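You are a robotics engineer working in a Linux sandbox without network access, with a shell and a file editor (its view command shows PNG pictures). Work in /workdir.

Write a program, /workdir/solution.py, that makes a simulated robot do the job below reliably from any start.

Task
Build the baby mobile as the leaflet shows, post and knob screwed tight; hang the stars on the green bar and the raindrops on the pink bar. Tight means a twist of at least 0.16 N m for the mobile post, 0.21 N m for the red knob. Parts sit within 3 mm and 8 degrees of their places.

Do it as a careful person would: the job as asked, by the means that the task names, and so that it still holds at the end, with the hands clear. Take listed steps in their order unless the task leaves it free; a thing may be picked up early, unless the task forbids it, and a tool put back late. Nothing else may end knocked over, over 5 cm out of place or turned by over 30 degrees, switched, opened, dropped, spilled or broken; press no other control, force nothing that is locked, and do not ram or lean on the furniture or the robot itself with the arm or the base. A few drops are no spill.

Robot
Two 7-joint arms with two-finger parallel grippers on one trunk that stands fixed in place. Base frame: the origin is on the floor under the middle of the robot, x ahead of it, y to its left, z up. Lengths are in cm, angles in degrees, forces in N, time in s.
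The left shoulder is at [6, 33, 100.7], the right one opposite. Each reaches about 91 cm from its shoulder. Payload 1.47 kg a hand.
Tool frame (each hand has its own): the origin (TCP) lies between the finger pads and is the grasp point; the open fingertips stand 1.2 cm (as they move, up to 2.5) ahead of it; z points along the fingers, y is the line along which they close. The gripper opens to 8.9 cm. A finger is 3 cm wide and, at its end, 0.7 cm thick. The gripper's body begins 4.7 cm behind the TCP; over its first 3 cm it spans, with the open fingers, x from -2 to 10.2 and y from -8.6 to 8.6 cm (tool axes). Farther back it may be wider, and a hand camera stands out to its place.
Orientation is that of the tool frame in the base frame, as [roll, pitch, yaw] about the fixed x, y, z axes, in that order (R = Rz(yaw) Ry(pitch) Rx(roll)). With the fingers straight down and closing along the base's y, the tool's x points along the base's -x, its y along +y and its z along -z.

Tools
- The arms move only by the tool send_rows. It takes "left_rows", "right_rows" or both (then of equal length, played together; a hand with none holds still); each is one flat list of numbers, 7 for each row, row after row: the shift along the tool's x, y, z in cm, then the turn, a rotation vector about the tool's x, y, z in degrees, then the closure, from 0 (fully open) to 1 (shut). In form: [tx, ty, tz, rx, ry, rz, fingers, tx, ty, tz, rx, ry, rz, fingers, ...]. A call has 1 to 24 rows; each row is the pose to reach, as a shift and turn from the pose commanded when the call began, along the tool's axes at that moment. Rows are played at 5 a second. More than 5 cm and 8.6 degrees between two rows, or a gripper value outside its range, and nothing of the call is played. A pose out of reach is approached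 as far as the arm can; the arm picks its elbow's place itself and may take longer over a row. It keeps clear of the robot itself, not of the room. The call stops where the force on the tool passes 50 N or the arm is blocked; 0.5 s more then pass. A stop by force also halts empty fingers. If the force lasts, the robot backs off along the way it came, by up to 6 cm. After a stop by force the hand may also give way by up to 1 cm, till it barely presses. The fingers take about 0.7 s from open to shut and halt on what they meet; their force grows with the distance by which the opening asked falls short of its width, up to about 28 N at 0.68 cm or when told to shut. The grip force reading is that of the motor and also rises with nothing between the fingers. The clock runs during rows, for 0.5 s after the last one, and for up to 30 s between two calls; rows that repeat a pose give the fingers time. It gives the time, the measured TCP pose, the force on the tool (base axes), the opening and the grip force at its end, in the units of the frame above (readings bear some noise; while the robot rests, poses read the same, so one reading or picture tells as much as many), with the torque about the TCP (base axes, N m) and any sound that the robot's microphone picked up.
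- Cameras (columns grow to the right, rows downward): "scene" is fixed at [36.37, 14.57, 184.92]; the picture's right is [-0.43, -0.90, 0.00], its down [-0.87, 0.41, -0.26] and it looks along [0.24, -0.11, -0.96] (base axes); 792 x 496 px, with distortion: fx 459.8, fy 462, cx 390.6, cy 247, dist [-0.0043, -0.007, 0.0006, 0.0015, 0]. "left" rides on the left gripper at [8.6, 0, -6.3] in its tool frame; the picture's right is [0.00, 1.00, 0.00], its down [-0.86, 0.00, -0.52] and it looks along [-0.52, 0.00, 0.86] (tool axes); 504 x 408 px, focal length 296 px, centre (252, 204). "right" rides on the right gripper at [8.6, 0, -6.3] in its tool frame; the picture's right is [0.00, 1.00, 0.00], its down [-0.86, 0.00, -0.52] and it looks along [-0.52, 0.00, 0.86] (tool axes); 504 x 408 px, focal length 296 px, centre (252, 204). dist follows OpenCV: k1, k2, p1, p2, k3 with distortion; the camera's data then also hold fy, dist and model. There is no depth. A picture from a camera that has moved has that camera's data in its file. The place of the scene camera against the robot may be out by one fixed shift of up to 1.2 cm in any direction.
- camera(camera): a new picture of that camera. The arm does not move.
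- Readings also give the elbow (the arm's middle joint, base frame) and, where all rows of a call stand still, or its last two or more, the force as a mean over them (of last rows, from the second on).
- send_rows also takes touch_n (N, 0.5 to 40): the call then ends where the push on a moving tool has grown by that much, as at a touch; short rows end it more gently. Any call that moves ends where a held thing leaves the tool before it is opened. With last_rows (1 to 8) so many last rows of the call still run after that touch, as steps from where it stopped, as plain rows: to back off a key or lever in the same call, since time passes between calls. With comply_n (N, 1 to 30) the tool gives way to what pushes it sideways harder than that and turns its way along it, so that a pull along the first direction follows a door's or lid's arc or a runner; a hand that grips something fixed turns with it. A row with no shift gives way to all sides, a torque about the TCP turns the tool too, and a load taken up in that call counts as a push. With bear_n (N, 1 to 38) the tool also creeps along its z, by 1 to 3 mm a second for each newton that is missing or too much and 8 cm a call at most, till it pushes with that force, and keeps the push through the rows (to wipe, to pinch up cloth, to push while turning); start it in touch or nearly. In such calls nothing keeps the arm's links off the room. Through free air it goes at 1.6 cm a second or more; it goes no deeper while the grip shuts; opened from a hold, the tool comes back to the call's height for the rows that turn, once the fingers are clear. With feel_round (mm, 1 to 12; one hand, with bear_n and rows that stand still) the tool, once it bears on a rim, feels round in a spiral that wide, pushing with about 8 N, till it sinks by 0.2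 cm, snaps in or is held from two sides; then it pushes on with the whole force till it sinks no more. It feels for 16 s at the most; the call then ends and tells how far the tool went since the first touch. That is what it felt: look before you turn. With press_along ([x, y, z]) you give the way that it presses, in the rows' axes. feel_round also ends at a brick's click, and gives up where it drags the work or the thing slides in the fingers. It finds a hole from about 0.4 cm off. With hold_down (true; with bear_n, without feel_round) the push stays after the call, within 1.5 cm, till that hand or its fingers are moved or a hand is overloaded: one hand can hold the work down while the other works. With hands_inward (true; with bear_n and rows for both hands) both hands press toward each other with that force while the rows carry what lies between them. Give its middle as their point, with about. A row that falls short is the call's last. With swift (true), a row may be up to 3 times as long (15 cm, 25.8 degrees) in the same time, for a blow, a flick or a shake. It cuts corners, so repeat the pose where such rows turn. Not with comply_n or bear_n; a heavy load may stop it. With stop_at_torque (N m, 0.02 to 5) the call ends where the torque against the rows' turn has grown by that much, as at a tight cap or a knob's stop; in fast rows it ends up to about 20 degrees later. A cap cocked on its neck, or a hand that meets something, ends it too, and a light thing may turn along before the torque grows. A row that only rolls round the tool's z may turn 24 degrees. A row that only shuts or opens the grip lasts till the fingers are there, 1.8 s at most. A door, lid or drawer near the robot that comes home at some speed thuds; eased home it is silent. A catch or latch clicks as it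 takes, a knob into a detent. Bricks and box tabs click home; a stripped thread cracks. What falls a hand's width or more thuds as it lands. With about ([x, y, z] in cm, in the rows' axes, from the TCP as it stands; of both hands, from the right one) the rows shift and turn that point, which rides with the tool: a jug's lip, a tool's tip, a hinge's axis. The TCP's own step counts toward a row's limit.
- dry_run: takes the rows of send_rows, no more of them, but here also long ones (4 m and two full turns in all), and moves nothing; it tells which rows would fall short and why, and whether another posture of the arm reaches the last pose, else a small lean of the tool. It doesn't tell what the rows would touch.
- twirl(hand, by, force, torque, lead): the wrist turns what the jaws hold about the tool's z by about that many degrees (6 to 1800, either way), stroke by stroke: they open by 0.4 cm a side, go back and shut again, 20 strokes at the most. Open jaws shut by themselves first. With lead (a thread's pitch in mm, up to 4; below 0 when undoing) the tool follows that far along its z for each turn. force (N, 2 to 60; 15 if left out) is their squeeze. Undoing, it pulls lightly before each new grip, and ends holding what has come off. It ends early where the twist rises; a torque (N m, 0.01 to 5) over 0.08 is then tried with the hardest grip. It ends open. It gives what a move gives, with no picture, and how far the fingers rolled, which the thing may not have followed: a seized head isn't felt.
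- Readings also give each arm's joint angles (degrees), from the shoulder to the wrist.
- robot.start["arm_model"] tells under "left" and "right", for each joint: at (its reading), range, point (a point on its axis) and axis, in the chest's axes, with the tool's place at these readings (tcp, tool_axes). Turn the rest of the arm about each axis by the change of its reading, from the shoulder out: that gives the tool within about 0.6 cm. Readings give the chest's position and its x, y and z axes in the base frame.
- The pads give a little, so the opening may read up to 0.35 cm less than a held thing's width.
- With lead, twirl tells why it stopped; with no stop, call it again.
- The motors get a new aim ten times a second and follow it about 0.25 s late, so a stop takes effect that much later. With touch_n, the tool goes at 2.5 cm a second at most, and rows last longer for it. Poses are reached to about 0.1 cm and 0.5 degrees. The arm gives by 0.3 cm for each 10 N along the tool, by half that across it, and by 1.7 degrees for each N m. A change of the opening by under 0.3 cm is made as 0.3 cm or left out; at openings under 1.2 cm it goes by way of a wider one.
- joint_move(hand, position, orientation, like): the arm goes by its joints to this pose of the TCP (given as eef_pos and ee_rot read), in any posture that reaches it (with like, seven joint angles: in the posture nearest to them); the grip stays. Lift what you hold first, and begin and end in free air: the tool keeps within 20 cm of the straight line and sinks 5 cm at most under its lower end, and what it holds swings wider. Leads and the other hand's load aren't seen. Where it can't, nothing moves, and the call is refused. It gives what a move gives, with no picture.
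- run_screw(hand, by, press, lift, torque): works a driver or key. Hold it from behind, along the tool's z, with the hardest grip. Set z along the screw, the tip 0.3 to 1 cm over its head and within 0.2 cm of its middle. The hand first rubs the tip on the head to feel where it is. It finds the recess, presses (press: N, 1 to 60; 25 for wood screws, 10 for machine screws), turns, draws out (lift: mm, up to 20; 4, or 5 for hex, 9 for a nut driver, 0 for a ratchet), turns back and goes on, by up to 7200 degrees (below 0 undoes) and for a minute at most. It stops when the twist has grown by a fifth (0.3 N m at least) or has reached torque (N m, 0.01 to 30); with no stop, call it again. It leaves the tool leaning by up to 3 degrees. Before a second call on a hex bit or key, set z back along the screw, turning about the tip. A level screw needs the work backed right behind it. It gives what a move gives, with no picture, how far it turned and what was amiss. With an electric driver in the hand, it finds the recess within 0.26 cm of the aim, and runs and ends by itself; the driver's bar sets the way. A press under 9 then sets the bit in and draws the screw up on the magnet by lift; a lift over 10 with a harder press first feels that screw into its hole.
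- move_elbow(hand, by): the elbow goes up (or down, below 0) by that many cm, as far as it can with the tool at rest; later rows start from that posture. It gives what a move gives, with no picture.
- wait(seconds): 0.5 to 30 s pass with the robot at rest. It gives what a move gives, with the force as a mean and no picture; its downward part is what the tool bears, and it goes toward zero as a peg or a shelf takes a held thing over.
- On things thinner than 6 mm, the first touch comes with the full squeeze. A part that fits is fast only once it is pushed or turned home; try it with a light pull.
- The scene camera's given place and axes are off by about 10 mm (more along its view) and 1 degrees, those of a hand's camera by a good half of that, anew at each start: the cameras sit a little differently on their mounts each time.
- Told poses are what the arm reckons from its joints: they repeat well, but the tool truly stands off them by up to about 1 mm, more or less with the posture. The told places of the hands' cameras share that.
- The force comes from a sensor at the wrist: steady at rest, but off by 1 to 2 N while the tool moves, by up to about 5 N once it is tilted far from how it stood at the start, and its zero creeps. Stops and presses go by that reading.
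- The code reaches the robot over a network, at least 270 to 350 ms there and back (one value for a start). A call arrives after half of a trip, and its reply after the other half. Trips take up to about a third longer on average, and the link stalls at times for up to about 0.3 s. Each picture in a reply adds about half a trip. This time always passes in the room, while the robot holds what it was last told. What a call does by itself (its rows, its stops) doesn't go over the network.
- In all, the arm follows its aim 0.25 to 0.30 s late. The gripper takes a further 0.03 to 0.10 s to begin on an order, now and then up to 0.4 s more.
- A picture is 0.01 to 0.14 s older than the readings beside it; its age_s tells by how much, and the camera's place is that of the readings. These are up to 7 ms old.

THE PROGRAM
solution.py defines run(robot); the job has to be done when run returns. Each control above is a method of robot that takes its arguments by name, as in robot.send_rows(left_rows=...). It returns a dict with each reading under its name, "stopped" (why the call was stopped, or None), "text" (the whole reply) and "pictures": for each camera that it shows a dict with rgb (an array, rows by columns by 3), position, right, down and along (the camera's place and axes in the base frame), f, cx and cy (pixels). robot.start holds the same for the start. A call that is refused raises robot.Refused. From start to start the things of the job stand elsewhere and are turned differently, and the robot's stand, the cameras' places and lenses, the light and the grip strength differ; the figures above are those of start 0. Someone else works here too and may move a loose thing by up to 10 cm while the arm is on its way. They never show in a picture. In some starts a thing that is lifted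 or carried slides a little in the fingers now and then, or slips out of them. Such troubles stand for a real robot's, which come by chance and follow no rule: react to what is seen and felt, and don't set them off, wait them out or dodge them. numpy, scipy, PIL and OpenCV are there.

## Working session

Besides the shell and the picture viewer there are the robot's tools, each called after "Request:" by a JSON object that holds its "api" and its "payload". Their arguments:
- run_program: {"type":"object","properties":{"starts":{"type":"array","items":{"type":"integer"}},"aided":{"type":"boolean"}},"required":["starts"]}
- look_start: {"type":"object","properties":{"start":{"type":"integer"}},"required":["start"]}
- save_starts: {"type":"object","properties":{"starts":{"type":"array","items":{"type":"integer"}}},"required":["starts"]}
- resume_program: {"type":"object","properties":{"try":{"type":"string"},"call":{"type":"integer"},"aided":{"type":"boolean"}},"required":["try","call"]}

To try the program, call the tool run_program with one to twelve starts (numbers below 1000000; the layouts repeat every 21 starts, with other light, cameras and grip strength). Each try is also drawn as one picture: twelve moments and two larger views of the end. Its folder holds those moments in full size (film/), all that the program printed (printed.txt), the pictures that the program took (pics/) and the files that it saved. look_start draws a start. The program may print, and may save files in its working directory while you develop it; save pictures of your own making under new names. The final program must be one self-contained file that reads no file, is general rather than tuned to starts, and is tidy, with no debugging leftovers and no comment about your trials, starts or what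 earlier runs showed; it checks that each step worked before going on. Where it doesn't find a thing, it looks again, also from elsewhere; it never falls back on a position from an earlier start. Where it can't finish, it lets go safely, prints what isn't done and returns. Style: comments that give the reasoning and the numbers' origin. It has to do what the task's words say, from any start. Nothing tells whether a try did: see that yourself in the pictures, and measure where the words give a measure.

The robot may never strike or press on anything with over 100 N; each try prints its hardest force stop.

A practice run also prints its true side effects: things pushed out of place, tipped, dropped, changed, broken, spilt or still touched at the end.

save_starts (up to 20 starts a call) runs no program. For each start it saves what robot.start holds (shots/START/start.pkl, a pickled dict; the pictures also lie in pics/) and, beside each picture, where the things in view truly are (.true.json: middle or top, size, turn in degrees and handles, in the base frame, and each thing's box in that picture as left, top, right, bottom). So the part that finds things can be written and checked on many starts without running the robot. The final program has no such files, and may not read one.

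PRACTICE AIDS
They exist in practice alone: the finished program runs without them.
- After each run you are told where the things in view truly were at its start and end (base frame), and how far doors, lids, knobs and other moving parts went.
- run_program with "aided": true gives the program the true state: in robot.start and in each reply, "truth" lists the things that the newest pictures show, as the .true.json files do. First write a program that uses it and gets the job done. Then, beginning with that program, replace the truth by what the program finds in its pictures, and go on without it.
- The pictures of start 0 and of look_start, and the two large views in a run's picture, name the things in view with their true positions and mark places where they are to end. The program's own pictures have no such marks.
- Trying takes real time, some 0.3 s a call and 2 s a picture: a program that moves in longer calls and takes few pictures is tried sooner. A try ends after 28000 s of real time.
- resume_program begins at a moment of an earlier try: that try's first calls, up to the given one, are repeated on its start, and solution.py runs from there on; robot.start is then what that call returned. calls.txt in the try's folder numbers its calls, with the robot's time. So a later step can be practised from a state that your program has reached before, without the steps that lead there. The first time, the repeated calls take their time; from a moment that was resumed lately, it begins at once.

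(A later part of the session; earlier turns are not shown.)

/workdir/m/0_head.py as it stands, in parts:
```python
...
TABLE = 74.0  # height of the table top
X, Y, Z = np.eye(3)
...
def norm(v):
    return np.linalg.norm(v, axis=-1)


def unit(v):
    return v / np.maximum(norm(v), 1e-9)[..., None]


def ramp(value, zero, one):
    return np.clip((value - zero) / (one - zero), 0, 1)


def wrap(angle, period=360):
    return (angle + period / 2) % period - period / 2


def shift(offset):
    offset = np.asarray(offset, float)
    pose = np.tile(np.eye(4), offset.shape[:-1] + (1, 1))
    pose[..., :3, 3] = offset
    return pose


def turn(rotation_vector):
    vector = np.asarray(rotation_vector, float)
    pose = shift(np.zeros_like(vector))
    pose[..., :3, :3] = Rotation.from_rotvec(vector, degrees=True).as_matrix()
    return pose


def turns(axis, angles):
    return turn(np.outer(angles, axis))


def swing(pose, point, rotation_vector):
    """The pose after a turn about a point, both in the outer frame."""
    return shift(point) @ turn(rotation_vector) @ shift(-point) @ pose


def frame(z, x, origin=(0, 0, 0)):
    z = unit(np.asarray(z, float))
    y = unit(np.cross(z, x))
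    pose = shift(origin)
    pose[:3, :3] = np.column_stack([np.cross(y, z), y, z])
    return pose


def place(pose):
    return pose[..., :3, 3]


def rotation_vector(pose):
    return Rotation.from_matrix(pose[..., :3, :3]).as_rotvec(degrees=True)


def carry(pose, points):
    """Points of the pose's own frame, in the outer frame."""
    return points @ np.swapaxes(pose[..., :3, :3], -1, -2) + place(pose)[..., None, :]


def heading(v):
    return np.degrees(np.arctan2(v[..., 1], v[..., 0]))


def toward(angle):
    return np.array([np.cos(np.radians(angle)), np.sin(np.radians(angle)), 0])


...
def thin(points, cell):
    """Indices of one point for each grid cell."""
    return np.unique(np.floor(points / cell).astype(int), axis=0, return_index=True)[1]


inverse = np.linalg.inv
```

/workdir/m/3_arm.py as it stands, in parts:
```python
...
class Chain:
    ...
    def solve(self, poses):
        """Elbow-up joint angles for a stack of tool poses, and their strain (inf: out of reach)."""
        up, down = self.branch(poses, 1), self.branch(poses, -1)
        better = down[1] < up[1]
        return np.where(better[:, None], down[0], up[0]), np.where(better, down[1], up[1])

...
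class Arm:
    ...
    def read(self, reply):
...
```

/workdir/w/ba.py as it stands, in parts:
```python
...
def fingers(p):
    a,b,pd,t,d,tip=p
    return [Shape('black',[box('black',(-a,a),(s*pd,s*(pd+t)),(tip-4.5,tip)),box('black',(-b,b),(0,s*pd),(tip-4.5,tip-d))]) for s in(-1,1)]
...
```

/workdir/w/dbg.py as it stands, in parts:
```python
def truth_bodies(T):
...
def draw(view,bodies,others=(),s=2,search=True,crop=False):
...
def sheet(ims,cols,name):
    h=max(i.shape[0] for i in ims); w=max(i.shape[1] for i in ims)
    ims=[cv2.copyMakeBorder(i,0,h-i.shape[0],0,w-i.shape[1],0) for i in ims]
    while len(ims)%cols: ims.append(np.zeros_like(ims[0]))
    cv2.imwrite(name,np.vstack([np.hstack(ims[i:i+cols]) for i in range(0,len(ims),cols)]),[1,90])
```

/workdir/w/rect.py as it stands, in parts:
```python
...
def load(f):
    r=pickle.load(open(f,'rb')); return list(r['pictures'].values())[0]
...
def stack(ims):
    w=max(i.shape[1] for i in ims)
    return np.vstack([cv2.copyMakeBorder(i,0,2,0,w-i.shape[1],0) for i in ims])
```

```bash
cd /workdir; cat > m/1_parts.py <<'E'


# ---------------------------------------------------------------- solid models

class Piece:
    """A convex solid of one colour, with sample points along its edges and on its faces."""

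    def __init__(self, colour, corners):
        corners = np.asarray(corners, float)
        hull = ConvexHull(corners)
        self.colour, self.corners = colour, corners
        self.centre = corners.mean(0)
        self.radius = norm(corners - self.centre).max()
        self.planes = hull.equations[thin(hull.equations + 5e-5, 1e-4)]
        edges, skin = [], []
        for i, (triangle, neighbours) in enumerate(zip(hull.simplices, hull.neighbors)):
            for k, j in enumerate(neighbours):
                if i < j and hull.equations[i, :3] @ hull.equations[j, :3] < 0.99999:
                    a, b = corners[np.delete(triangle, k)]
                    count = int(norm(b - a) / 0.25) + 1
                    rest = np.r_[unit(b - a), self.centre, hull.equations[i], hull.equations[j]]
                    points = a + np.outer((np.arange(count) + 0.5) / count, b - a)
                    edges.append(np.c_[points, np.tile(rest, (count, 1))])
            a, b, c = corners[triangle]
            u, v = np.meshgrid(*(np.linspace(0, 1, int(norm(side) / 0.5) + 2)
                                 for side in (b - a, c - a)))
            inside = u + v <= 1
            skin.append(a + np.outer(u[inside], b - a) + np.outer(v[inside], c - a))
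        self.edges = np.vstack(edges)  # point, direction, piece's centre, the two faces' planes
        self.skin = np.vstack(skin)


def box(colour, xs, ys, zs):
    return Piece(colour, list(itertools.product(xs, ys, zs)))


def lathe(colour, profile, axis=Z, sides=24):
    """A round piece from (radius, position along the axis) pairs."""
    spokes = carry(turns(axis, np.arange(sides) * 360 / sides), Y[None])[:, 0]
    return Piece(colour, np.vstack([r * spokes + h * axis for r, h in profile]))


def hole(radius, height):
    """The mouth of a hole, drawn as a thin disc on its face."""
    return lathe('hole', [(radius, height - 0.01), (radius, height + 0.01)])


# A place to grip: the pads close along the axis, and the fingertips reach past the point by an
# overlap between least and most. The planner prefers grips of low cost.
Grip = namedtuple('Grip', 'point axis width least most cost')
SAME, SPINS = np.eye(4)[None], turns(Z, range(0, 360, 15))


class Shape:
    """A kind of part.

    rests: turns that lay it on a stable side, those that suit the job better first.
    twins: turns that leave it as it was.
    """

    def __init__(self, colour, pieces, rests=SAME, twins=SAME, grips=()):
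        self.colour, self.pieces, self.twins, self.grips = colour, pieces, twins, grips
        self.corners = np.vstack([p.corners for p in pieces])
        self.centre = (self.corners.min(0) + self.corners.max(0)) / 2
        self.radius = norm(self.corners - self.centre).max()
        self.edges = np.vstack([p.edges for p in pieces])
        self.edge_colours = np.concatenate([[p.colour] * len(p.edges) for p in pieces])
        skin = np.vstack([p.skin for p in pieces])
        self.skin = skin[thin(skin, 0.5)]
        rests = np.array(rests) @ shift(-self.centre)
        self.rests = shift(np.outer(-carry(rests, self.corners)[..., 2].min(1), Z)) @ rests

    def rest_of(self, pose):
        """The number of the rest that is nearest to this pose."""
        ups = (pose @ self.twins)[:, 2, :3]
        return int((ups @ self.rests[:, 2, :3].T).max(0).argmax())


def cross_bar(colour, notch):
    """A bar along x; its half-depth notch is on top (notch = 1) or underneath (-1)."""
    def block(xs, zs):  # with its long edges rounded
        return Piece(colour, [*itertools.product(xs, (-1.2, 1.2), np.multiply(zs, 0.88)),
                              *itertools.product(xs, (-1.12, 1.12), zs)])

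    pieces = [block((-1.225, 1.225), (0, -0.8 * notch)), hole(0.55, 0), hole(0.55, -0.8 * notch)]
    bead = [(0.43, 12.53), (0.7, 12.88), (0.71, 13.36), (0.3, 13.8)]
    for end in (-1, 1):
        pieces += [block((1.225 * end, 10 * end), (-0.8, 0.8)), lathe('wood', bead, X * end, 12),
                   lathe('wood', [(0.43, 10), (0.43, 12.6)], X * end, 12)]
    # 3.4 cm off the middle the fingers clear the other bar and leave the hole in view.
    grips = [Grip(X * x, axis, width, -0.1, 0.9, x / 3 - 1) for x in (3.4, 5.8, 8.3)
             for axis, width in ((Y, 2.4), (Z, 1.6))]
    return Shape(colour, pieces, turns(X, (0, 90, 180)), turns(Z, (0, 180)), grips)


def ornament(colour, polygons, middle, edge_rests, body_grips):
    """An ornament cut from 1.6 cm board: its ring round the z axis, its body toward -x."""
    ring = [[r * toward(b) for r in (1.15, 1.8) for b in (a, a + 15)] for a in range(0, 360, 15)]
    pieces = [Piece(colour, [corner + z * Z for corner in polygon for z in (-0.8, 0.8)])
              for polygon in ring + polygons]
    rests = [np.eye(4)] + [frame(-toward(a), Z).T for a in edge_rests]
    grips = [Grip(0 * X, toward(90 + a), 3.6, -0.1, 0.9, abs(a) / 40) for a in range(-45, 46, 15)]
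    grips += [Grip(middle, Z, 1.6, 0, 1.2, 1)] + body_grips
    return Shape(colour, pieces, rests, turns(X, (0, 180)), grips)


def star():
    middle = -4.17 * X
    arm = ((0, 0), (1.6, -36), (2.78, -3.5), (2.78, 3.5), (1.6, 36))
    arms = [[middle + r * toward(a + b) for r, b in arm] for a in range(0, 360, 72)]
    # One pad takes a point, the other the two points opposite.
    grips = [Grip(middle + 0.23 * toward(a), toward(a), 5.1, -0.1, 0.9, 2.5) for a in (72, -72)]
    return ornament('yellow', arms, middle, (180, 108), grips)


def raindrop():
    middle = -5.45 * X
    outline = [middle + 2.3 * toward(a) for a in range(60, 301, 10)]
    outline += [-1.65 * X + y * Y for y in (-0.5, 0.5)]
    grips = [Grip(middle, toward(90 + a), 4.6, -0.1, 0.9, 0.8) for a in (-15, 0, 15)]
    return ornament('blue', [outline], middle, (82,), grips)


# Outer sizes are those of the parts; the inner ones were measured in close pictures of them.
FOOT = Shape('wood', [lathe('wood', [(7.5, 0), (7.55, 2.0), (7.2, 2.4)], sides=64),
                      lathe('steel', [(0.4, 2.4), (0.4, 3.7)], sides=12)], twins=SPINS)
# Lying, the post rests on its base and the end of its shaft. From above, the fingers only reach
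# the shaft's last centimetre before the stud meets the palm.
POST = Shape('wood', [lathe('wood', [(2.2, 0), (2.2, 1.7), (1.29, 2.96)], sides=32),
                      lathe('wood', [(1.29, 2.96), (1.29, 17.0)]),
                      lathe('wood', [(0.53, 17.0), (0.53, 21.5)], sides=16),
                      lathe('steel', [(0.37, 21.5), (0.37, 22.8)], sides=12)],
             turns(Y, (0, 93.5)), SPINS,
             [Grip(Z * h, Y, 2.6, 0.35, 1.2, abs(h - 9) / 8) for h in (4.6, 7, 9.5, 12, 14.5)]
             + [Grip(Z * 16.45, Y, 2.6, 0.5, 0.55, 1.5)])
DRUM = Shape('white', [lathe('shade', [(2.8, -1.45), (2.8, 1.45)], sides=40),
                       *(lathe('white', [(2.8, z), (2.8, 0.98 * z)], sides=40) for z in (-1.5, 1.5)),
                       hole(0.55, 1.5), hole(0.55, -1.5)],
             turns(Y, (0, 90)), np.vstack([SPINS, turn(180 * Y) @ SPINS]),
             [Grip(0 * Z, Y, 5.6, -0.3, 0.9, 0)])
KNOB = Shape('red', [lathe('red', [(1.03, -1.4), (1.58, -0.8), (1.57, 0.67), (0.85, 1.4)]),
                     hole(0.42, -1.4)],
             turns(Y, (0, 90, 180)), SPINS, [Grip(0 * Z, Y, 3.15, 0, 0.8, 0)])
GREEN, PINK, STAR, RAINDROP = cross_bar('green', 1), cross_bar('pink', -1), star(), raindrop()
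# The leaflet is a 42 cm sheet that leans back over its base; its lower edge is the x axis.
LEAFLET = Shape('white', [Piece('white', [(x, y + d, z) for x in (-21, 21) for d in (0, 0.1)
                                          for y, z in ((0, 0), (12.0, 26.5))]),
                          box('mask', (-21, 21), (0.5, 19.3), (0, 0.1))])


class Body:
    """A thing and where it is: in the base frame or, while it is held, in its tool's frame."""

    def __init__(self, name, shape, pose=None, holder=None):
        self.name, self.shape, self.pose, self.holder = name, shape, pose, holder

    def at(self, pose):
        return Body(self.name, self.shape, pose, self.holder)

    def seen_from(self, view):
        """Its pose in the base frame at the time of that picture."""
        return view.tool @ self.pose if self.holder else self.pose

    @property
    def middle(self):
        return carry(self.pose, self.shape.centre[None])[0]


# ---------------------------------------------------------------- the hand's own shape

OPEN = 8.88  # widest opening
PAD = 1.5    # half a finger's width


def fingertip(gap):
    """How far the fingertips stand ahead of the TCP: the linkage draws them back as it opens."""
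    return np.interp(gap, (0, 1.3, 2.7, 4.5, 6.2, OPEN), (2.44, 2.51, 2.53, 2.39, 2.1, 1.26))


# Each finger as its camera sees it, from the pad's face and the tip; fitted to many pictures.
# Pieces of the colour 'mask' only hide things.
FINGERS = [Shape('black', [box('black', (-1.61, 1.61), (side * 0.055, side * 0.67), (-3.0, -0.44)),
                           box('black', (-1.39, 1.39), (side * -0.025, side * 0.055), (-5.5, -0.35)),
                           box('mask', (-1.3, 1.75), (side * 0.055, side * 1.0), (-6.5, -2.3)),
                           box('mask', (-1.0, 2.0), (side * 0.3, side * 4.5), (-8.0, -4.0))])
           for side in (-1, 1)]


def hand_balls(gap):
    """Balls (x, y, z, radius) in the tool frame that fill the hand at this opening."""
    tip, balls = fingertip(gap), []
    knuckle = np.array([np.interp(gap, (1.8, OPEN), ends) for ends in ((4.6, 7.2), (-4.7, -6.8))])
    for side in (-1, 1):
        balls += [(x, side * (gap / 2 + y), tip, 0) for x in (-PAD, PAD) for y in (0, 0.7)]
        for xs, depths, r in (((-1.15, 0, 1.15), (0.35, 1.0), 0.35),
                              ((-0.85, 0.85), (1.7, 2.7, 3.7), 0.65)):
            balls += [(x, side * (gap / 2 + r), tip - d, r) for x in xs for d in depths]
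        for y, z in np.linspace((gap / 2 + 1.6, tip - 5), knuckle, 3):
            balls.append((0, side * y, z, 1.5))
        balls += [(0, side * 2.8, -7.3, 2.6), (0, side * 1.6, -11.5, 3.8)]
    balls += [(0, 0, -7.3, 2.6), (-4.3, 0, -10.2, 2.5), (9.2, 0, -8.3, 2.1), (6.3, 0, -10.2, 1.5)]
    return np.array(balls + [(0, 0, z, 4.2) for z in (-16, -20, -24)])
E
cat > m/2_vision.py <<'E'


# ---------------------------------------------------------------- pictures

# Hue (middle, half-width) and the saturation at which a colour starts and is sure, once the table
# has been balanced to grey. Pink is washed out to pale lilac where the light glances off it.
HUES = {'wood': (34, 13, 0.22, 0.38), 'yellow': (50, 9, 0.30, 0.50), 'green': (120, 30, 0.15, 0.35),
        'blue': (205, 20, 0.22, 0.42), 'pink': (325, 26, 0.08, 0.25), 'red': (2, 11, 0.35, 0.58)}


def tint(colour, rgb):
    """How much each pixel looks like that colour, from 0 to 1; the table is (1, 1, 1)."""
    hue, saturation, value = np.moveaxis(cv2.cvtColor(rgb, cv2.COLOR_RGB2HSV), -1, 0)
    if colour in HUES:
        middle, width, faint, sure = HUES[colour]
        return (ramp(np.abs(wrap(hue - middle)), width + 5, width - 3)
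                * ramp(saturation, faint, sure) * ramp(value, 0.1, 0.25))
    if colour == 'black':
        return ramp(value, 0.7, 0.3)
    if colour == 'grey':
        return ramp(saturation, 0.2, 0.1) * ramp(value, 0.3, 0.5) * ramp(value, 1.45, 1.25)
    return ramp(saturation, 0.3, 0.2) * ramp(value, 1.05, 1.35)


def in_work_area(points, nearest=40, farthest=115, spread=72):
    """Whether points lie in the sector ahead of the robot where its table can be."""
    distance = norm(points[..., :2])
    return (distance > nearest) & (distance < farthest) & (np.abs(heading(points)) < spread)


class Camera:
    """A camera's pose in the frame that carries it: as told, and a correction that is fitted."""

    def __init__(self, picture, carrier=np.eye(4)):
        self.told = inverse(carrier) @ frame(picture['along'], picture['right'], picture['position'])
        self.error = np.eye(4)


class View:
    """One picture, with the pose of the tool that took it and that tool's fingers."""

    def __init__(self, picture, camera, tool=np.eye(4), fingers=()):
        self.camera, self.tool, self.fingers = camera, tool, list(fingers)
        self.matrix = np.array([[picture['f'], 0, picture['cx'] - 0.5],
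                                [0, picture.get('fy', picture['f']), picture['cy'] - 0.5], [0, 0, 1]])
        self.rgb = picture['rgb'].astype(np.float32)
        if 'dist' in picture:
            self.rgb = cv2.undistort(self.rgb, self.matrix, np.asarray(picture['dist']))
        self.size = np.array(self.rgb.shape[1::-1])
        self.rgb /= np.float32(self.table_colour())

    def table_colour(self):
        """The grey table shows this picture's colour cast and exposure."""
        pixels = np.mgrid[:self.size[0]:4, :self.size[1]:4].reshape(2, -1).T
        rays, eye = self.rays(pixels) @ self.pose[:3, :3].T, place(self.pose)
        spots = eye + rays * ((TABLE - eye[2]) / np.minimum(rays[:, 2:], -1e-3))
        on_table = in_work_area(spots, 58, 95, 55)
        colours = self.rgb[pixels[:, 1], pixels[:, 0]][on_table if on_table.mean() > 0.1 else ...]
        colours = np.vstack([colours[colours.min(1) > 45], (128, 128, 128)])
        hues, cast = colours / colours.mean(1, keepdims=True), np.ones(3)
        for spread in (0.25, 0.12, 0.06):
            distance = norm(hues - cast)
            grey = distance <= max(spread, distance.min())
            cast = np.median(hues[grey], 0)
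        return cast * np.median(colours[grey].mean(1))

    @property
    def pose(self):
        return self.tool @ self.camera.told @ self.camera.error

    def pixels(self, local):
        """Pixels of points in the camera's frame; those behind it land outside the picture."""
        scaled = local / np.maximum(local[..., 2:], 1e-3)
        return np.where(local[..., 2:] > 1, (scaled @ self.matrix.T)[..., :2], -1e4)

    def project(self, points):
        return self.pixels(carry(inverse(self.pose), points))

    def rays(self, pixels):
        """Rays in the camera's frame, each of depth 1."""
        return np.c_[pixels, np.ones(len(pixels))] @ inverse(self.matrix).T

    def inside(self, pixels, border=5):
        return ((pixels > border) & (pixels < self.size - 1 - border)).all(-1)

    def sample(self, layer, points):
        """A layer's values at the points' pixels; zero outside the picture."""
        column, row = np.moveaxis(np.clip(self.project(points) + 1.5, 0, self.size + 1).astype(int), -1, 0)
        return np.pad(layer, 1)[row, column]

    def uncovered(self, bodies):
        """1 for the pixels that show neither these bodies nor the fingers."""
        layer = np.ones(self.rgb.shape[:2], np.float32)
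        for body in (*bodies, *self.fingers):
            for piece in body.shape.pieces:
                local = carry(inverse(self.pose) @ body.seen_from(self), piece.corners)
                if local[:, 2].max() > 1.5:
                    pixels = self.pixels(np.maximum(local, (-np.inf, -np.inf, 1.5)))
                    cv2.fillConvexPoly(layer, cv2.convexHull(np.int32(pixels + 0.5)), 0)
        return layer

    def cast(self, pixels, bodies):
        """Depth and colour of the first piece along each pixel's ray."""
        rays = self.rays(pixels)
        depth, colour = np.full(len(rays), np.inf), np.full(len(rays), '', 'U8')
        for body in (*bodies, *self.fingers):
            to_body = inverse(body.seen_from(self)) @ self.pose
            eye, ways = place(to_body), rays @ to_body[:3, :3].T
            lines = unit(ways)

            def passing(solid):
                offset = solid.centre - eye
                return np.flatnonzero(offset @ offset - (lines @ offset) ** 2 < solid.radius ** 2)

            for piece in body.shape.pieces if len(passing(body.shape)) else ():
                near = passing(piece)
                slope = ways[near] @ piece.planes[:, :3].T + 1e-12
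                reach = -(piece.planes[:, :3] @ eye + piece.planes[:, 3]) / slope
                enter = np.where(slope < 0, reach, 0).max(1)
                hit = (enter < np.where(slope > 0, reach, np.inf).min(1)) & (enter < depth[near])
                depth[near[hit]], colour[near[hit]] = enter[hit], piece.colour
        return depth, colour


# ---------------------------------------------------------------- fitting outlines to edges

class Outline:
    """Points of a body's outline that a view should show, each with the colours on its two sides."""

    def __init__(self, view, body, others):
        self.view, self.body = view, body
        edges, colours = body.shape.edges, body.shape.edge_colours
        eye = np.r_[place(inverse(body.seen_from(view)) @ view.pose), 1]
        rim = ((edges[:, 9:13] @ eye > 0) != (edges[:, 13:17] @ eye > 0)) & (colours != 'mask')
        self.edges, inner = edges[rim], colours[rim]
        local, pixels, normals = self.projected()
        keep = np.flatnonzero(view.inside(pixels))
        keep = keep[thin(np.c_[pixels[keep], np.round(normals[keep]) * 2.5], 2.5)]
        depth, outer = view.cast(pixels[keep] + 1.5 * normals[keep], [body, *others])
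        shown = (depth > local[keep, 2] - 0.3) & (outer != inner[keep]) & (outer != 'mask')
        self.edges, self.inner, self.outer = self.edges[keep[shown]], inner[keep[shown]], outer[shown]

    def projected(self):
        """The points in the camera's frame, their pixels, and their outward normals in the picture."""
        pose = inverse(self.view.pose) @ self.body.seen_from(self.view)
        local = carry(pose, self.edges[:, :3])
        across = np.cross(local, self.edges[:, 3:6] @ pose[:3, :3].T)
        across *= np.sign(np.sum(across * (local - carry(pose, self.edges[:, 6:9])), 1))[:, None]
        return local, self.view.pixels(local), unit(across[:, :2])

    def search(self, reach):
        """Looks for each point's edge within reach (cm) along its normal.

        Returns the points, normals, offsets in pixels, and how convincing each edge is (0 to 1).
        """
        local, pixels, normals = self.projected()
        step = np.maximum(reach * self.view.matrix[0, 0] / np.maximum(local[:, 2], 1) / 12, 0.5)
        along = np.arange(-16, 17) * step[:, None]
        spots = (pixels[:, None] + along[..., None] * normals[:, None]).astype(np.float32)
        rgb = cv2.remap(self.view.rgb, spots[..., 0], spots[..., 1], cv2.INTER_LINEAR,
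                        borderMode=cv2.BORDER_REPLICATE)
        # Shading darkens a part's side and the table at its foot, so hue tells more than brightness.
        hues = 1.5 * rgb / (rgb.mean(-1, keepdims=True) + 0.5)
        signal = np.where(np.isin(self.inner, list(HUES))[:, None, None], hues, rgb)
        change = norm(signal[:, 5:-3] - signal[:, 3:-5])
        # The right edge has the part's colour on its inner side only; a hole, on its outer side.
        fits = np.full(change.shape, 0.7)
        for colour in {*self.inner, *self.outer} & {*HUES, 'white', 'black'}:
            score = tint(colour, rgb)
            drop = score[:, :-8] - score[:, 8:]
            fits[self.inner == colour] = drop[self.inner == colour]
            mouth = (self.inner == 'hole') & (self.outer == colour)
            fits[mouth] = 0.5 - 0.5 * drop[mouth]
        merit = np.sqrt(change) * (np.maximum(fits, 0) + 0.15)
        best = (merit * (1 - 0.5 * np.linspace(-1, 1, 25) ** 2)).argmax(1)
        rows = np.arange(len(best))
        window = np.clip(best[:, None] + np.arange(-2, 3), 0, 24)
        weights = change[rows[:, None], window] ** 4 + 1e-12
        offset = ((weights * window).sum(1) / weights.sum(1) - 12) * step
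        return local, normals, offset, ramp(merit[rows, best], 0.05, 0.25)


class Fit(namedtuple('Fit', 'body good bad')):
    """A fitted body, and how many of its outline points do and do not lie on an edge."""

    @property
    def support(self):
        return self.good / (self.good + self.bad + 5)


# How far a pose may well be off: three shifts, and three turns about the body's middle.
FIXED = (1e-4,) * 6
LYING = (1, 1, 0.1, 0.7, 0.7, 15)     # on the table
LEANING = (1.5, 1.5, 1, 12, 12, 15)   # on some other part
GRIPPED = (0.6, 0.1, 0.5, 1, 8, 1)    # between the pads, in the tool's axes
STANDING = (1, 1, 0.1, 0.3, 0.3, 10)  # the mobile


def fit(bodies, slacks, views, others=(), reaches=(1.2, 0.6, 0.3, 0.15), camera=None):
    """Moves the bodies' outlines onto the edges in the views, by robust least squares.

    Returns a Fit for each body and leaves the given ones as they are. A camera that is given
    has its error fitted too.
    """
    first, bodies = bodies, [body.at(body.pose) for body in bodies]
    slack = np.r_[np.ravel(slacks), (0.6, 0.6, 0.6, 0.7, 0.7, 0.7) if camera else FIXED]
    for reach in reaches:
        outlines = [(k, Outline(view, body, [b for b in (*bodies, *others) if b is not body]))
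                    for k, body in enumerate(bodies) for view in views]
        for _ in range(3):
            pairs = [(b.middle - a.middle, b.pose @ inverse(a.pose)) for a, b in zip(first, bodies)]
            error = camera.error if camera else np.eye(4)
            moved = np.concatenate([np.r_[offset, rotation_vector(turned)]
                                    for offset, turned in pairs + [(place(error), error)]])
            matrix, vector = np.diag(slack ** -2.0), -moved / slack ** 2
            good, bad = np.zeros((2, len(bodies)))
            for k, outline in outlines:
                if not len(outline.edges):
                    continue
                view, body = outline.view, bodies[k]
                local, normals, offset, merit = outline.search(reach)
                scale = view.matrix[0, 0] / np.maximum(local[:, 2], 1)
                pull = np.c_[normals, -np.sum(normals * local[:, :2], 1) / local[:, 2]] * scale[:, None]
                to_camera = inverse(view.pose) @ body.seen_from(view) @ inverse(body.pose)
                lever = local - carry(to_camera, body.middle[None])
                rows = np.zeros((len(local), len(slack)))
                rows[:, 6 * k:6 * k + 3] = pull @ to_camera[:3, :3]
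                rows[:, 6 * k + 3:6 * k + 6] = np.radians(np.cross(lever, pull) @ to_camera[:3, :3])
                rows[:, -6:] = -np.c_[pull, np.radians(np.cross(local, pull))]
                # Neighbouring points share their errors, so each counts as if it were 2 px off.
                spread = 0.7 + 0.35 * reach * scale
                weight = merit / (1 + (offset / spread) ** 2) ** 2 / (1.3 + spread) ** 2
                matrix += rows.T @ (rows * weight[:, None])
                vector += rows.T @ (offset * weight)
                agree = merit * ramp(np.abs(offset) - 0.04 * scale, 2.0, 1.0)
                good[k] += agree.sum()
                bad[k] += (1 - agree).sum()
            steps = np.linalg.solve(matrix, vector).reshape(-1, 6)
            for body, step in zip(bodies, steps):
                body.pose = shift(step[:3]) @ swing(body.pose, body.middle, step[3:])
            if camera:
                camera.error = camera.error @ shift(steps[-1, :3]) @ turn(steps[-1, 3:])
    return [Fit(*values) for values in zip(bodies, good, bad)]


# ---------------------------------------------------------------- finding things

def probes(shape, rest):
    """Points on the top of a resting shape, and points on the table around it."""
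    skin = carry(rest, np.vstack([0.85 * p.skin + 0.15 * p.centre for p in shape.pieces
                                  if p.colour == shape.colour]))
    inner = skin[skin[:, 2] > 0.3 * skin[:, 2].max()]
    footprint = carry(rest, shape.skin) * (X + Y)
    cell = max(0.7, shape.radius / 8)
    around = grid(shape.radius + 2 * cell, 0.4)
    outer = around[np.abs(cKDTree(footprint).query(around)[0] - 1.3 * cell) < 0.2]
    return inner[thin(inner, cell)], outer[thin(outer, 1.5 * cell)] + 0.5 * Z


def guesses(view, shape, others, spots):
    """(score, pose) for ways the shape may lie on the spots: its colour on it, grey round it."""
    shown = view.uncovered(others)
    own, grey = tint(shape.colour, view.rgb) * shown, tint('grey', view.rgb) * shown
    spots = spots[thin(spots, max(0.6, shape.radius / 12))]
    found = []
    for rest in shape.rests:
        inner, outer = probes(shape, rest)
        cross = carry(rest, shape.centre[None]) + 0.9 * np.array([X, Y, -X, -Y, 0 * Z])
        ring = carry(SPINS, np.array([(shape.radius + 1.5) * X]))[:, 0]
        near = spots[view.sample(own, spots[:, None] + cross).max(1) > 0.3]
        near = near[view.sample(grey, near[:, None] + ring).mean(1) > 0.12]
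        upright = len(shape.twins) > 2 and abs(rest[2, 2]) > 0.9
        yaws = turns(Z, [0] if upright else np.arange(0, 360, np.clip(100 / shape.radius, 6, 30)))
        scores = np.array([
            view.sample(1.5 * own - 0.5 * shown, near[:, None] + carry(yaw, inner)).mean(1)
            + view.sample(0.5 * grey - own, near[:, None] + carry(yaw, outer)).mean(1) for yaw in yaws])
        for _ in range(2 if len(near) else 0):
            j, i = np.unravel_index(scores.argmax(), scores.shape)
            found.append((scores[j, i], shift(near[i]) @ yaws[j] @ rest))
            scores[np.ix_(yaws[:, 0, :2] @ yaws[j, 0, :2] > 0, norm(near - near[i]) < shape.radius)] = -1
    return found


def locate(body, views, others, spots):
    """The best Fit of the body on any of the spots, or None if it is not in the views."""
    found = [guess for view in views for guess in guesses(view, body.shape, others, spots)]
    found.sort(key=lambda guess: -guess[0])
    best, most = None, 0
    for score, pose in found[:10]:
        if score > max(0.3, 0.6 * found[0][0]):
            result, = fit([body.at(pose)], [LYING], views, others)
            # Some rests differ only in a hole or notch; the usual one wins unless the edges object.
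            worth = (result.good - 0.8 * result.bad) * (1 if body.shape.rest_of(pose) else 1.03)
            if result.support > 0.5 and worth * score ** 0.5 > most:
                best, most = result, worth * score ** 0.5
    return best
E
python - <<'E'
s=open('/workdir/m/0_head.py').read()
s=s.replace('''inverse = np.linalg.inv''','''def grid(reach, cell):
    """Points of a level square grid round the origin."""
    steps = np.arange(-reach, reach, cell)
    return np.stack(np.meshgrid(steps, steps, [0.0]), -1).reshape(-1, 3)


inverse = np.linalg.inv''')
open('/workdir/m/0_head.py','w').write(s)
E
cat > w/dev.py <<'E'
import pickle,glob,time,sys,os,json
exec(''.join(open(f).read() for f in sorted(glob.glob('/workdir/m/[0-8]*.py'))))
np.set_printoptions(precision=2,suppress=True,linewidth=170)
exec(open('/workdir/w/dbg.py').read())
def fingers_of(gap): return [Body('f',s,shift((0,d*gap/2,fingertip(gap))),True) for s,d in zip(FINGERS,(-1,1))]
def survey(st,side):
    d=f'/workdir/runs/014_start{st}/'
    TB=[b for b in truth_bodies(pickle.load(open(d+'scene.pkl','rb'))['truth'])]
    D=[pickle.load(open(d+f'{side}{k}.pkl','rb')) for k in range(8)]
    cam=Camera(D[0]['pic'],D[0]['tool'])
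    return TB,cam,[View(x['pic'],cam,x['tool'],fingers_of(x['gap'])) for x in D]
E
python - <<'E'
s=open('/workdir/w/dbg.py').read()
s=s.replace("93.7","93.5")
open('/workdir/w/dbg.py','w').write(s)
E
cat > w/t8.py <<'E'
exec(open('/workdir/w/dev.py').read())
spots=grid(115,.6); spots=spots[in_work_area(spots)]+TABLE*Z
ims=[]
for st in map(int,sys.argv[2:]):
    S=pickle.load(open(f'shots/{st}/start.pkl','rb')); p=S['pictures']['scene']; v=View(p,Camera(p))
    TB=truth_bodies(json.load(open(f'shots/{st}/pics/000_scene.true.json'))['things'])
    found=[]; txt=''; t=time.time()
    for n,sh in (('leaflet',LEAFLET),('foot',FOOT),('green',GREEN),('pink',PINK),('post',POST),('star',STAR),('star',STAR),('drop',RAINDROP),('drop',RAINDROP),('knob',KNOB),('drum',DRUM)):
        r=locate(Body(n,sh),[v],found,spots)
        if r: 
            found.append(r.body); e=min([norm(b.middle-r.body.middle) for b in TB if b.name==n]+[99]); txt+=f' {n[:3]}{sh.rest_of(r.body.pose)} {e:.1f}/{r.support:.2f}'
        else: txt+=f' {n}:NONE'
    print(st,round(time.time()-t,1),txt,flush=True)
    ims.append(draw(v,found,s=.8))
sheet(ims,3,sys.argv[1])
E
export OMP_NUM_THREADS=1; (python w/t8.py w/b.jpg 12 13 14 15 16 17 18 19 20 > w/o1.txt 2>&1 &) ; python w/t8.py w/a.jpg 0 1 2 3 4 5 6 7 8 9 10 11; cat w/o1.txt
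```

```text
0 3.9  leaflet:NONE foo0 1.6/0.91 gre0 1.4/0.67 pin0 1.6/0.86 pos1 2.1/0.93 sta0 1.8/0.90 sta0 2.4/0.86 dro0 1.9/0.87 dro0 2.3/0.87 kno1 1.9/0.80 dru0 1.9/0.78
1 3.8  leaflet:NONE foo0 3.8/0.96 gre0 3.9/0.94 pin0 4.1/0.84 pos1 4.3/0.94 sta0 3.8/0.91 sta0 3.7/0.92 dro0 3.7/0.91 dro0 3.8/0.89 kno1 3.8/0.80 drum:NONE
2 4.2  leaflet:NONE foo0 0.5/0.54 gre1 0.7/0.59 pink:NONE post:NONE sta0 0.5/0.82 sta0 0.4/0.83 dro1 1.8/0.84 dro1 1.6/0.76 kno1 0.8/0.85 dru0 0.6/0.89
3 3.8  leaflet:NONE foo0 1.5/0.92 green:NONE pin0 1.6/0.91 pos1 1.7/0.88 sta0 1.5/0.90 sta0 1.6/0.88 dro0 1.6/0.89 dro0 1.8/0.85 kno1 1.6/0.86 dru0 1.8/0.89
4 3.7  leaflet:NONE foo0 1.9/0.93 gre0 1.7/0.96 pin0 1.7/0.96 pos1 1.6/0.94 sta0 2.0/0.92 sta0 2.3/0.89 dro0 2.3/0.93 dro0 2.1/0.90 kno1 2.0/0.85 dru0 1.7/0.83
5 3.7  lea0 99.0/0.66 foo0 2.4/0.86 gre0 1.8/0.93 pin1 2.0/0.87 pos1 2.5/0.89 sta0 2.9/0.85 sta0 3.2/0.83 dro0 2.8/0.79 dro0 3.1/0.77 kno1 2.2/0.85 dru0 2.0/0.87
6 4.2  lea0 0.6/0.91 foo0 0.9/0.86 green:NONE pin0 0.8/0.92 pos1 1.0/0.85 sta0 1.1/0.92 sta0 0.9/0.87 dro0 0.9/0.87 dro1 1.5/0.71 kno1 1.1/0.85 dru0 1.1/0.79
7 3.5  leaflet:NONE foo0 0.8/0.90 green:NONE pink:NONE pos1 1.0/0.90 sta0 1.3/0.90 sta0 1.3/0.89 dro0 1.6/0.88 dro0 1.0/0.91 kno1 0.4/0.86 dru0 0.2/0.85
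8 3.8  leaflet:NONE foo0 1.7/0.96 gre0 0.9/0.89 pin0 1.5/0.92 pos1 2.6/0.89 sta0 2.3/0.93 sta0 3.0/0.84 dro0 2.6/0.89 dro0 2.7/0.90 kno1 1.0/0.87 dru0 1.3/0.79
9 3.9  leaflet:NONE foo0 2.8/0.91 gre0 2.6/0.96 pin2 2.6/0.96 pos1 2.8/0.92 sta0 2.9/0.89 sta0 3.0/0.85 dro0 2.9/0.84 dro0 3.0/0.80 kno0 2.9/0.84 dru0 2.9/0.79
10 4.0  leaflet:NONE foo0 2.4/0.96 gre0 2.2/0.95 pin0 2.4/0.85 pos1 3.1/0.93 sta0 2.3/0.94 sta0 2.9/0.89 dro0 2.3/0.91 dro0 3.0/0.88 kno2 2.5/0.51 dru0 2.5/0.82
11 4.1  leaflet:NONE foo0 2.1/0.94 gre0 2.2/0.71 pin0 2.3/0.92 pos1 2.3/0.92 sta0 2.0/0.89 sta0 1.9/0.88 dro0 1.9/0.91 dro0 2.0/0.91 kno1 2.0/0.83 dru0 2.2/0.84
12 3.8  lea0 99.0/0.81 foo0 2.6/0.91 gre0 2.9/0.95 pin0 2.9/0.90 pos1 2.7/0.93 sta0 2.6/0.91 sta0 2.7/0.84 dro0 2.6/0.89 dro0 2.7/0.86 kno1 2.9/0.84 dru0 2.8/0.85
13 5.2  leaflet:NONE foo0 2.8/0.93 gre0 2.8/0.89 pin0 3.0/0.88 pos1 3.4/0.87 sta0 2.6/0.90 sta0 2.5/0.91 dro0 2.2/0.92 dro0 2.6/0.87 kno0 2.8/0.88 drum:NONE
14 3.7  leaflet:NONE foo0 1.9/0.94 gre0 1.9/0.89 pin0 2.5/0.91 pos1 1.2/0.91 sta0 1.9/0.89 sta0 2.6/0.86 dro0 2.6/0.87 dro0 2.2/0.78 kno1 2.2/0.81 dru0 2.5/0.84
15 3.7  leaflet:NONE foo0 2.9/0.91 gre0 3.0/0.90 pin0 3.2/0.95 pos1 3.2/0.92 sta0 2.6/0.89 sta0 2.9/0.89 dro0 2.8/0.90 dro0 2.5/0.89 kno0 2.6/0.85 dru0 3.0/0.79
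16 3.9  leaflet:NONE foo0 3.3/0.92 gre1 3.4/0.69 pin2 3.8/0.91 pos1 4.1/0.85 sta0 3.0/0.85 sta0 3.4/0.88 dro0 3.4/0.88 dro0 2.9/0.70 kno1 3.9/0.83 dru0 3.7/0.86
17 4.0  leaflet:NONE foo0 1.2/0.95 gre0 0.4/0.93 pin0 0.2/0.89 pos1 1.3/0.87 sta0 1.6/0.90 sta0 1.9/0.85 dro0 1.7/0.90 dro0 2.0/0.92 kno1 0.8/0.85 dru0 0.6/0.83
18 3.8  leaflet:NONE foo0 0.3/0.90 gre0 0.7/0.95 pin2 0.8/0.93 pos1 0.6/0.89 sta0 0.2/0.89 sta0 0.6/0.86 dro0 0.2/0.87 dro0 0.3/0.81 kno1 0.6/0.80 dru0 0.9/0.84
19 3.7  leaflet:NONE foo0 1.1/0.86 gre2 1.4/0.62 pin2 1.3/0.93 pos1 1.2/0.91 sta0 1.2/0.89 sta0 1.1/0.86 dro0 1.2/0.91 dro0 1.1/0.89 kno1 1.2/0.81 dru0 1.3/0.78
20 4.1  leaflet:NONE foo0 1.7/0.92 gre0 1.9/0.94 pin0 1.8/0.95 pos1 1.9/0.93 sta0 1.6/0.91 sta0 1.5/0.90 dro0 1.5/0.90 dro0 1.7/0.81 kno1 1.9/0.82 dru0 1.8/0.90
```

View /workdir/w/a.jpg

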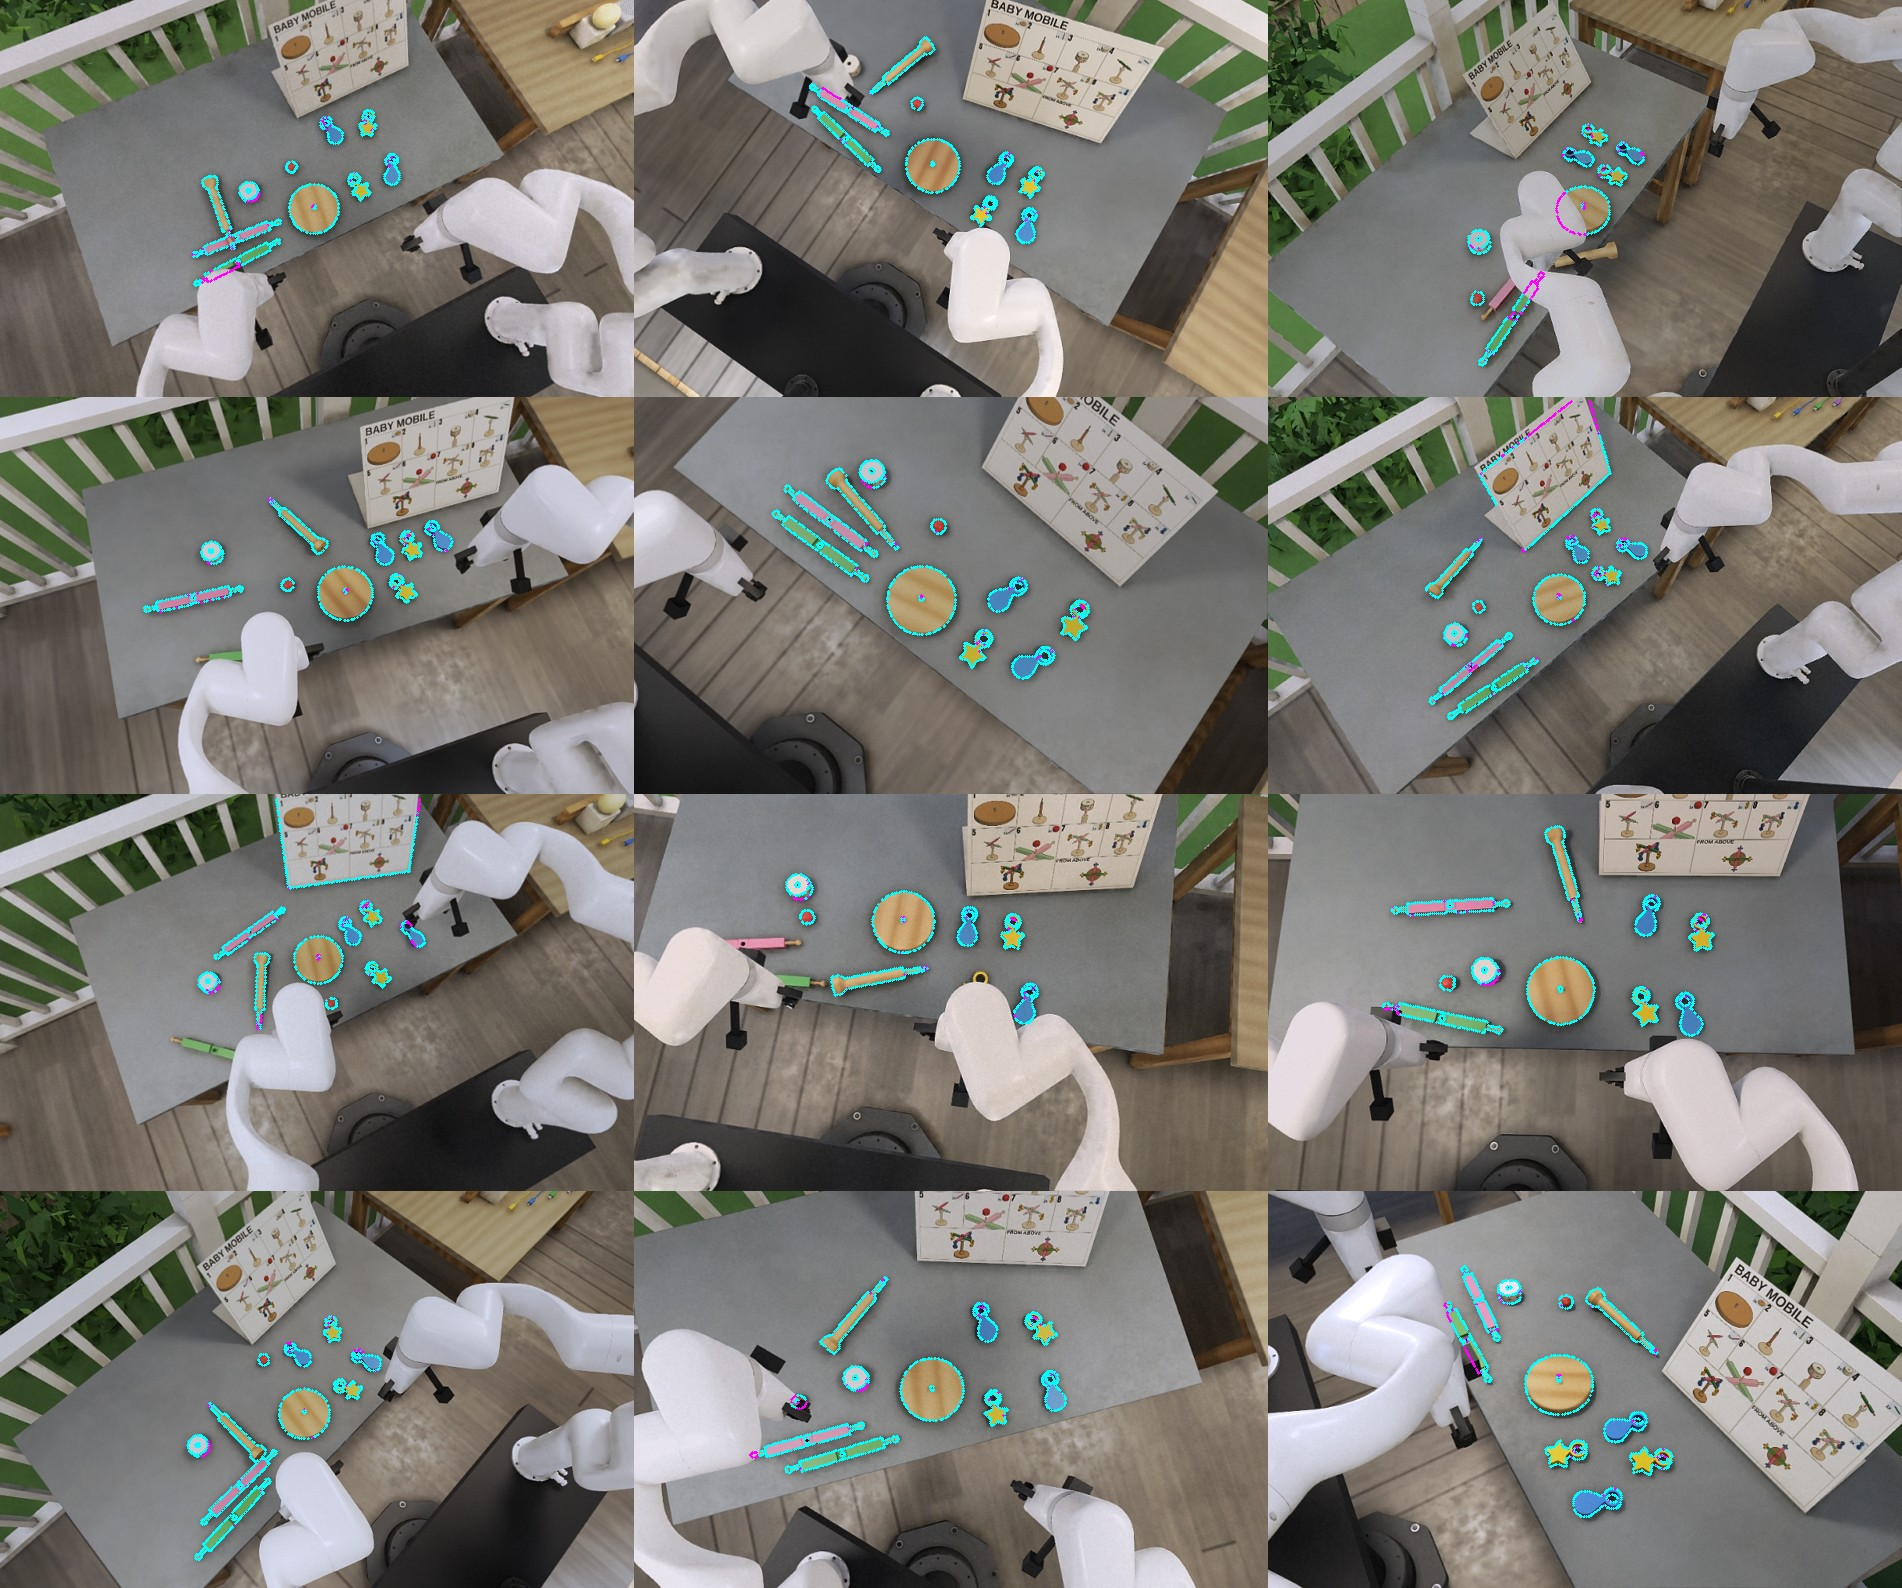

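```bash
cd /workdir; cat > w/t9.py <<'E'
exec(open('/workdir/w/dev.py').read())
for st in range(21):
    T=[t for f in glob.glob(f'shots/{st}/pics/*.true.json') for t in json.load(open(f))['things'] if 'leaf' in t['name']]
    if not T: continue
    S=pickle.load(open(f'shots/{st}/start.pkl','rb')); p=S['pictures']['scene']; v=View(p,Camera(p))
    b=truth_bodies(T)[0]; P=carry(b.pose,b.shape.pieces[0].skin); px=v.project(P); px=px[v.inside(px)].astype(int)
    hsv=cv2.cvtColor(v.rgb,cv2.COLOR_RGB2HSV)[px[:,1],px[:,0]]
    print(st,T[0],np.percentile(hsv,[25,50,75],axis=0).T.ravel())
for st in (0,3,6,10,13,41):
  for side in ('left','right'):
    TB,cam,V=survey(st,side)
    T=[t for k in range(8) for t in pickle.load(open(f'runs/014_start{st}/{side}{k}.pkl','rb'))['truth'] if 'leaf' in t['name']]
    if T: print(st,side,T[0])
E
python w/t9.py; python - <<'E'
exec(open('/workdir/w/dev.py').read())
ims=[]
for st in range(21):
    S=pickle.load(open(f'shots/{st}/start.pkl','rb')); p=S['pictures']['scene']; v=View(p,Camera(p))
    rgb=cv2.GaussianBlur(v.rgb,(0,0),1)
    h,s,val=np.moveaxis(cv2.cvtColor(rgb,cv2.COLOR_RGB2HSV),-1,0)
    warm=(rgb[...,0]-rgb[...,2])/rgb.mean(-1)
    t=ramp(warm,.04,.1)*ramp(s,.32,.24)*ramp(val,.8,1.0)*ramp(abs(wrap(h-30)),35,25)
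    ims.append(cv2.resize(np.dstack([t*255,t*255,tint('grey',v.rgb)*120+t*135]).astype(np.uint8),None,fx=.5,fy=.5))
sheet(ims,5,'w/a.jpg')
E
```

```text
3 {'name': 'leaflet', 'centre': [88.7, -41.4, 87.3], 'size': [42.0, 19.3, 26.5], 'yaw': -91.0, 'tilt': 0, 'foot_top_z': [74.0, 100.5], 'box': [435, -8, 644, 164]} [25.71 31.51 36.53  0.04  0.06  0.09  1.19  1.43  1.48]
6 {'name': 'leaflet', 'centre': [99.9, -28.6, 87.3], 'size': [42.0, 19.3, 26.5], 'yaw': -108.0, 'tilt': 0, 'foot_top_z': [74.0, 100.5], 'box': [344, -10, 524, 117]} [ 33.41  52.8  271.18   0.01   0.02   0.06   0.93   1.33   1.44]
0 right {'name': 'leaflet', 'centre': [98.1, -26.6, 87.3], 'size': [42.0, 19.3, 26.5], 'yaw': -88.0, 'tilt': 0, 'foot_top_z': [74.0, 100.5]}
3 right {'name': 'leaflet', 'centre': [88.7, -41.4, 87.3], 'size': [42.0, 19.3, 26.5], 'yaw': -91.0, 'tilt': 0, 'foot_top_z': [74.0, 100.5]}
6 right {'name': 'leaflet', 'centre': [99.9, -28.6, 87.3], 'size': [42.0, 19.3, 26.5], 'yaw': -108.0, 'tilt': 0, 'foot_top_z': [74.0, 100.5]}
13 right {'name': 'leaflet', 'centre': [92.0, -44.9, 87.3], 'size': [42.0, 19.3, 26.5], 'yaw': -95.0, 'tilt': 0, 'foot_top_z': [74.0, 100.5]}
41 right {'name': 'leaflet', 'centre': [95.9, -27.0, 87.3], 'size': [42.0, 19.3, 26.5], 'yaw': -90.0, 'tilt': 0, 'foot_top_z': [74.0, 100.5]}
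```

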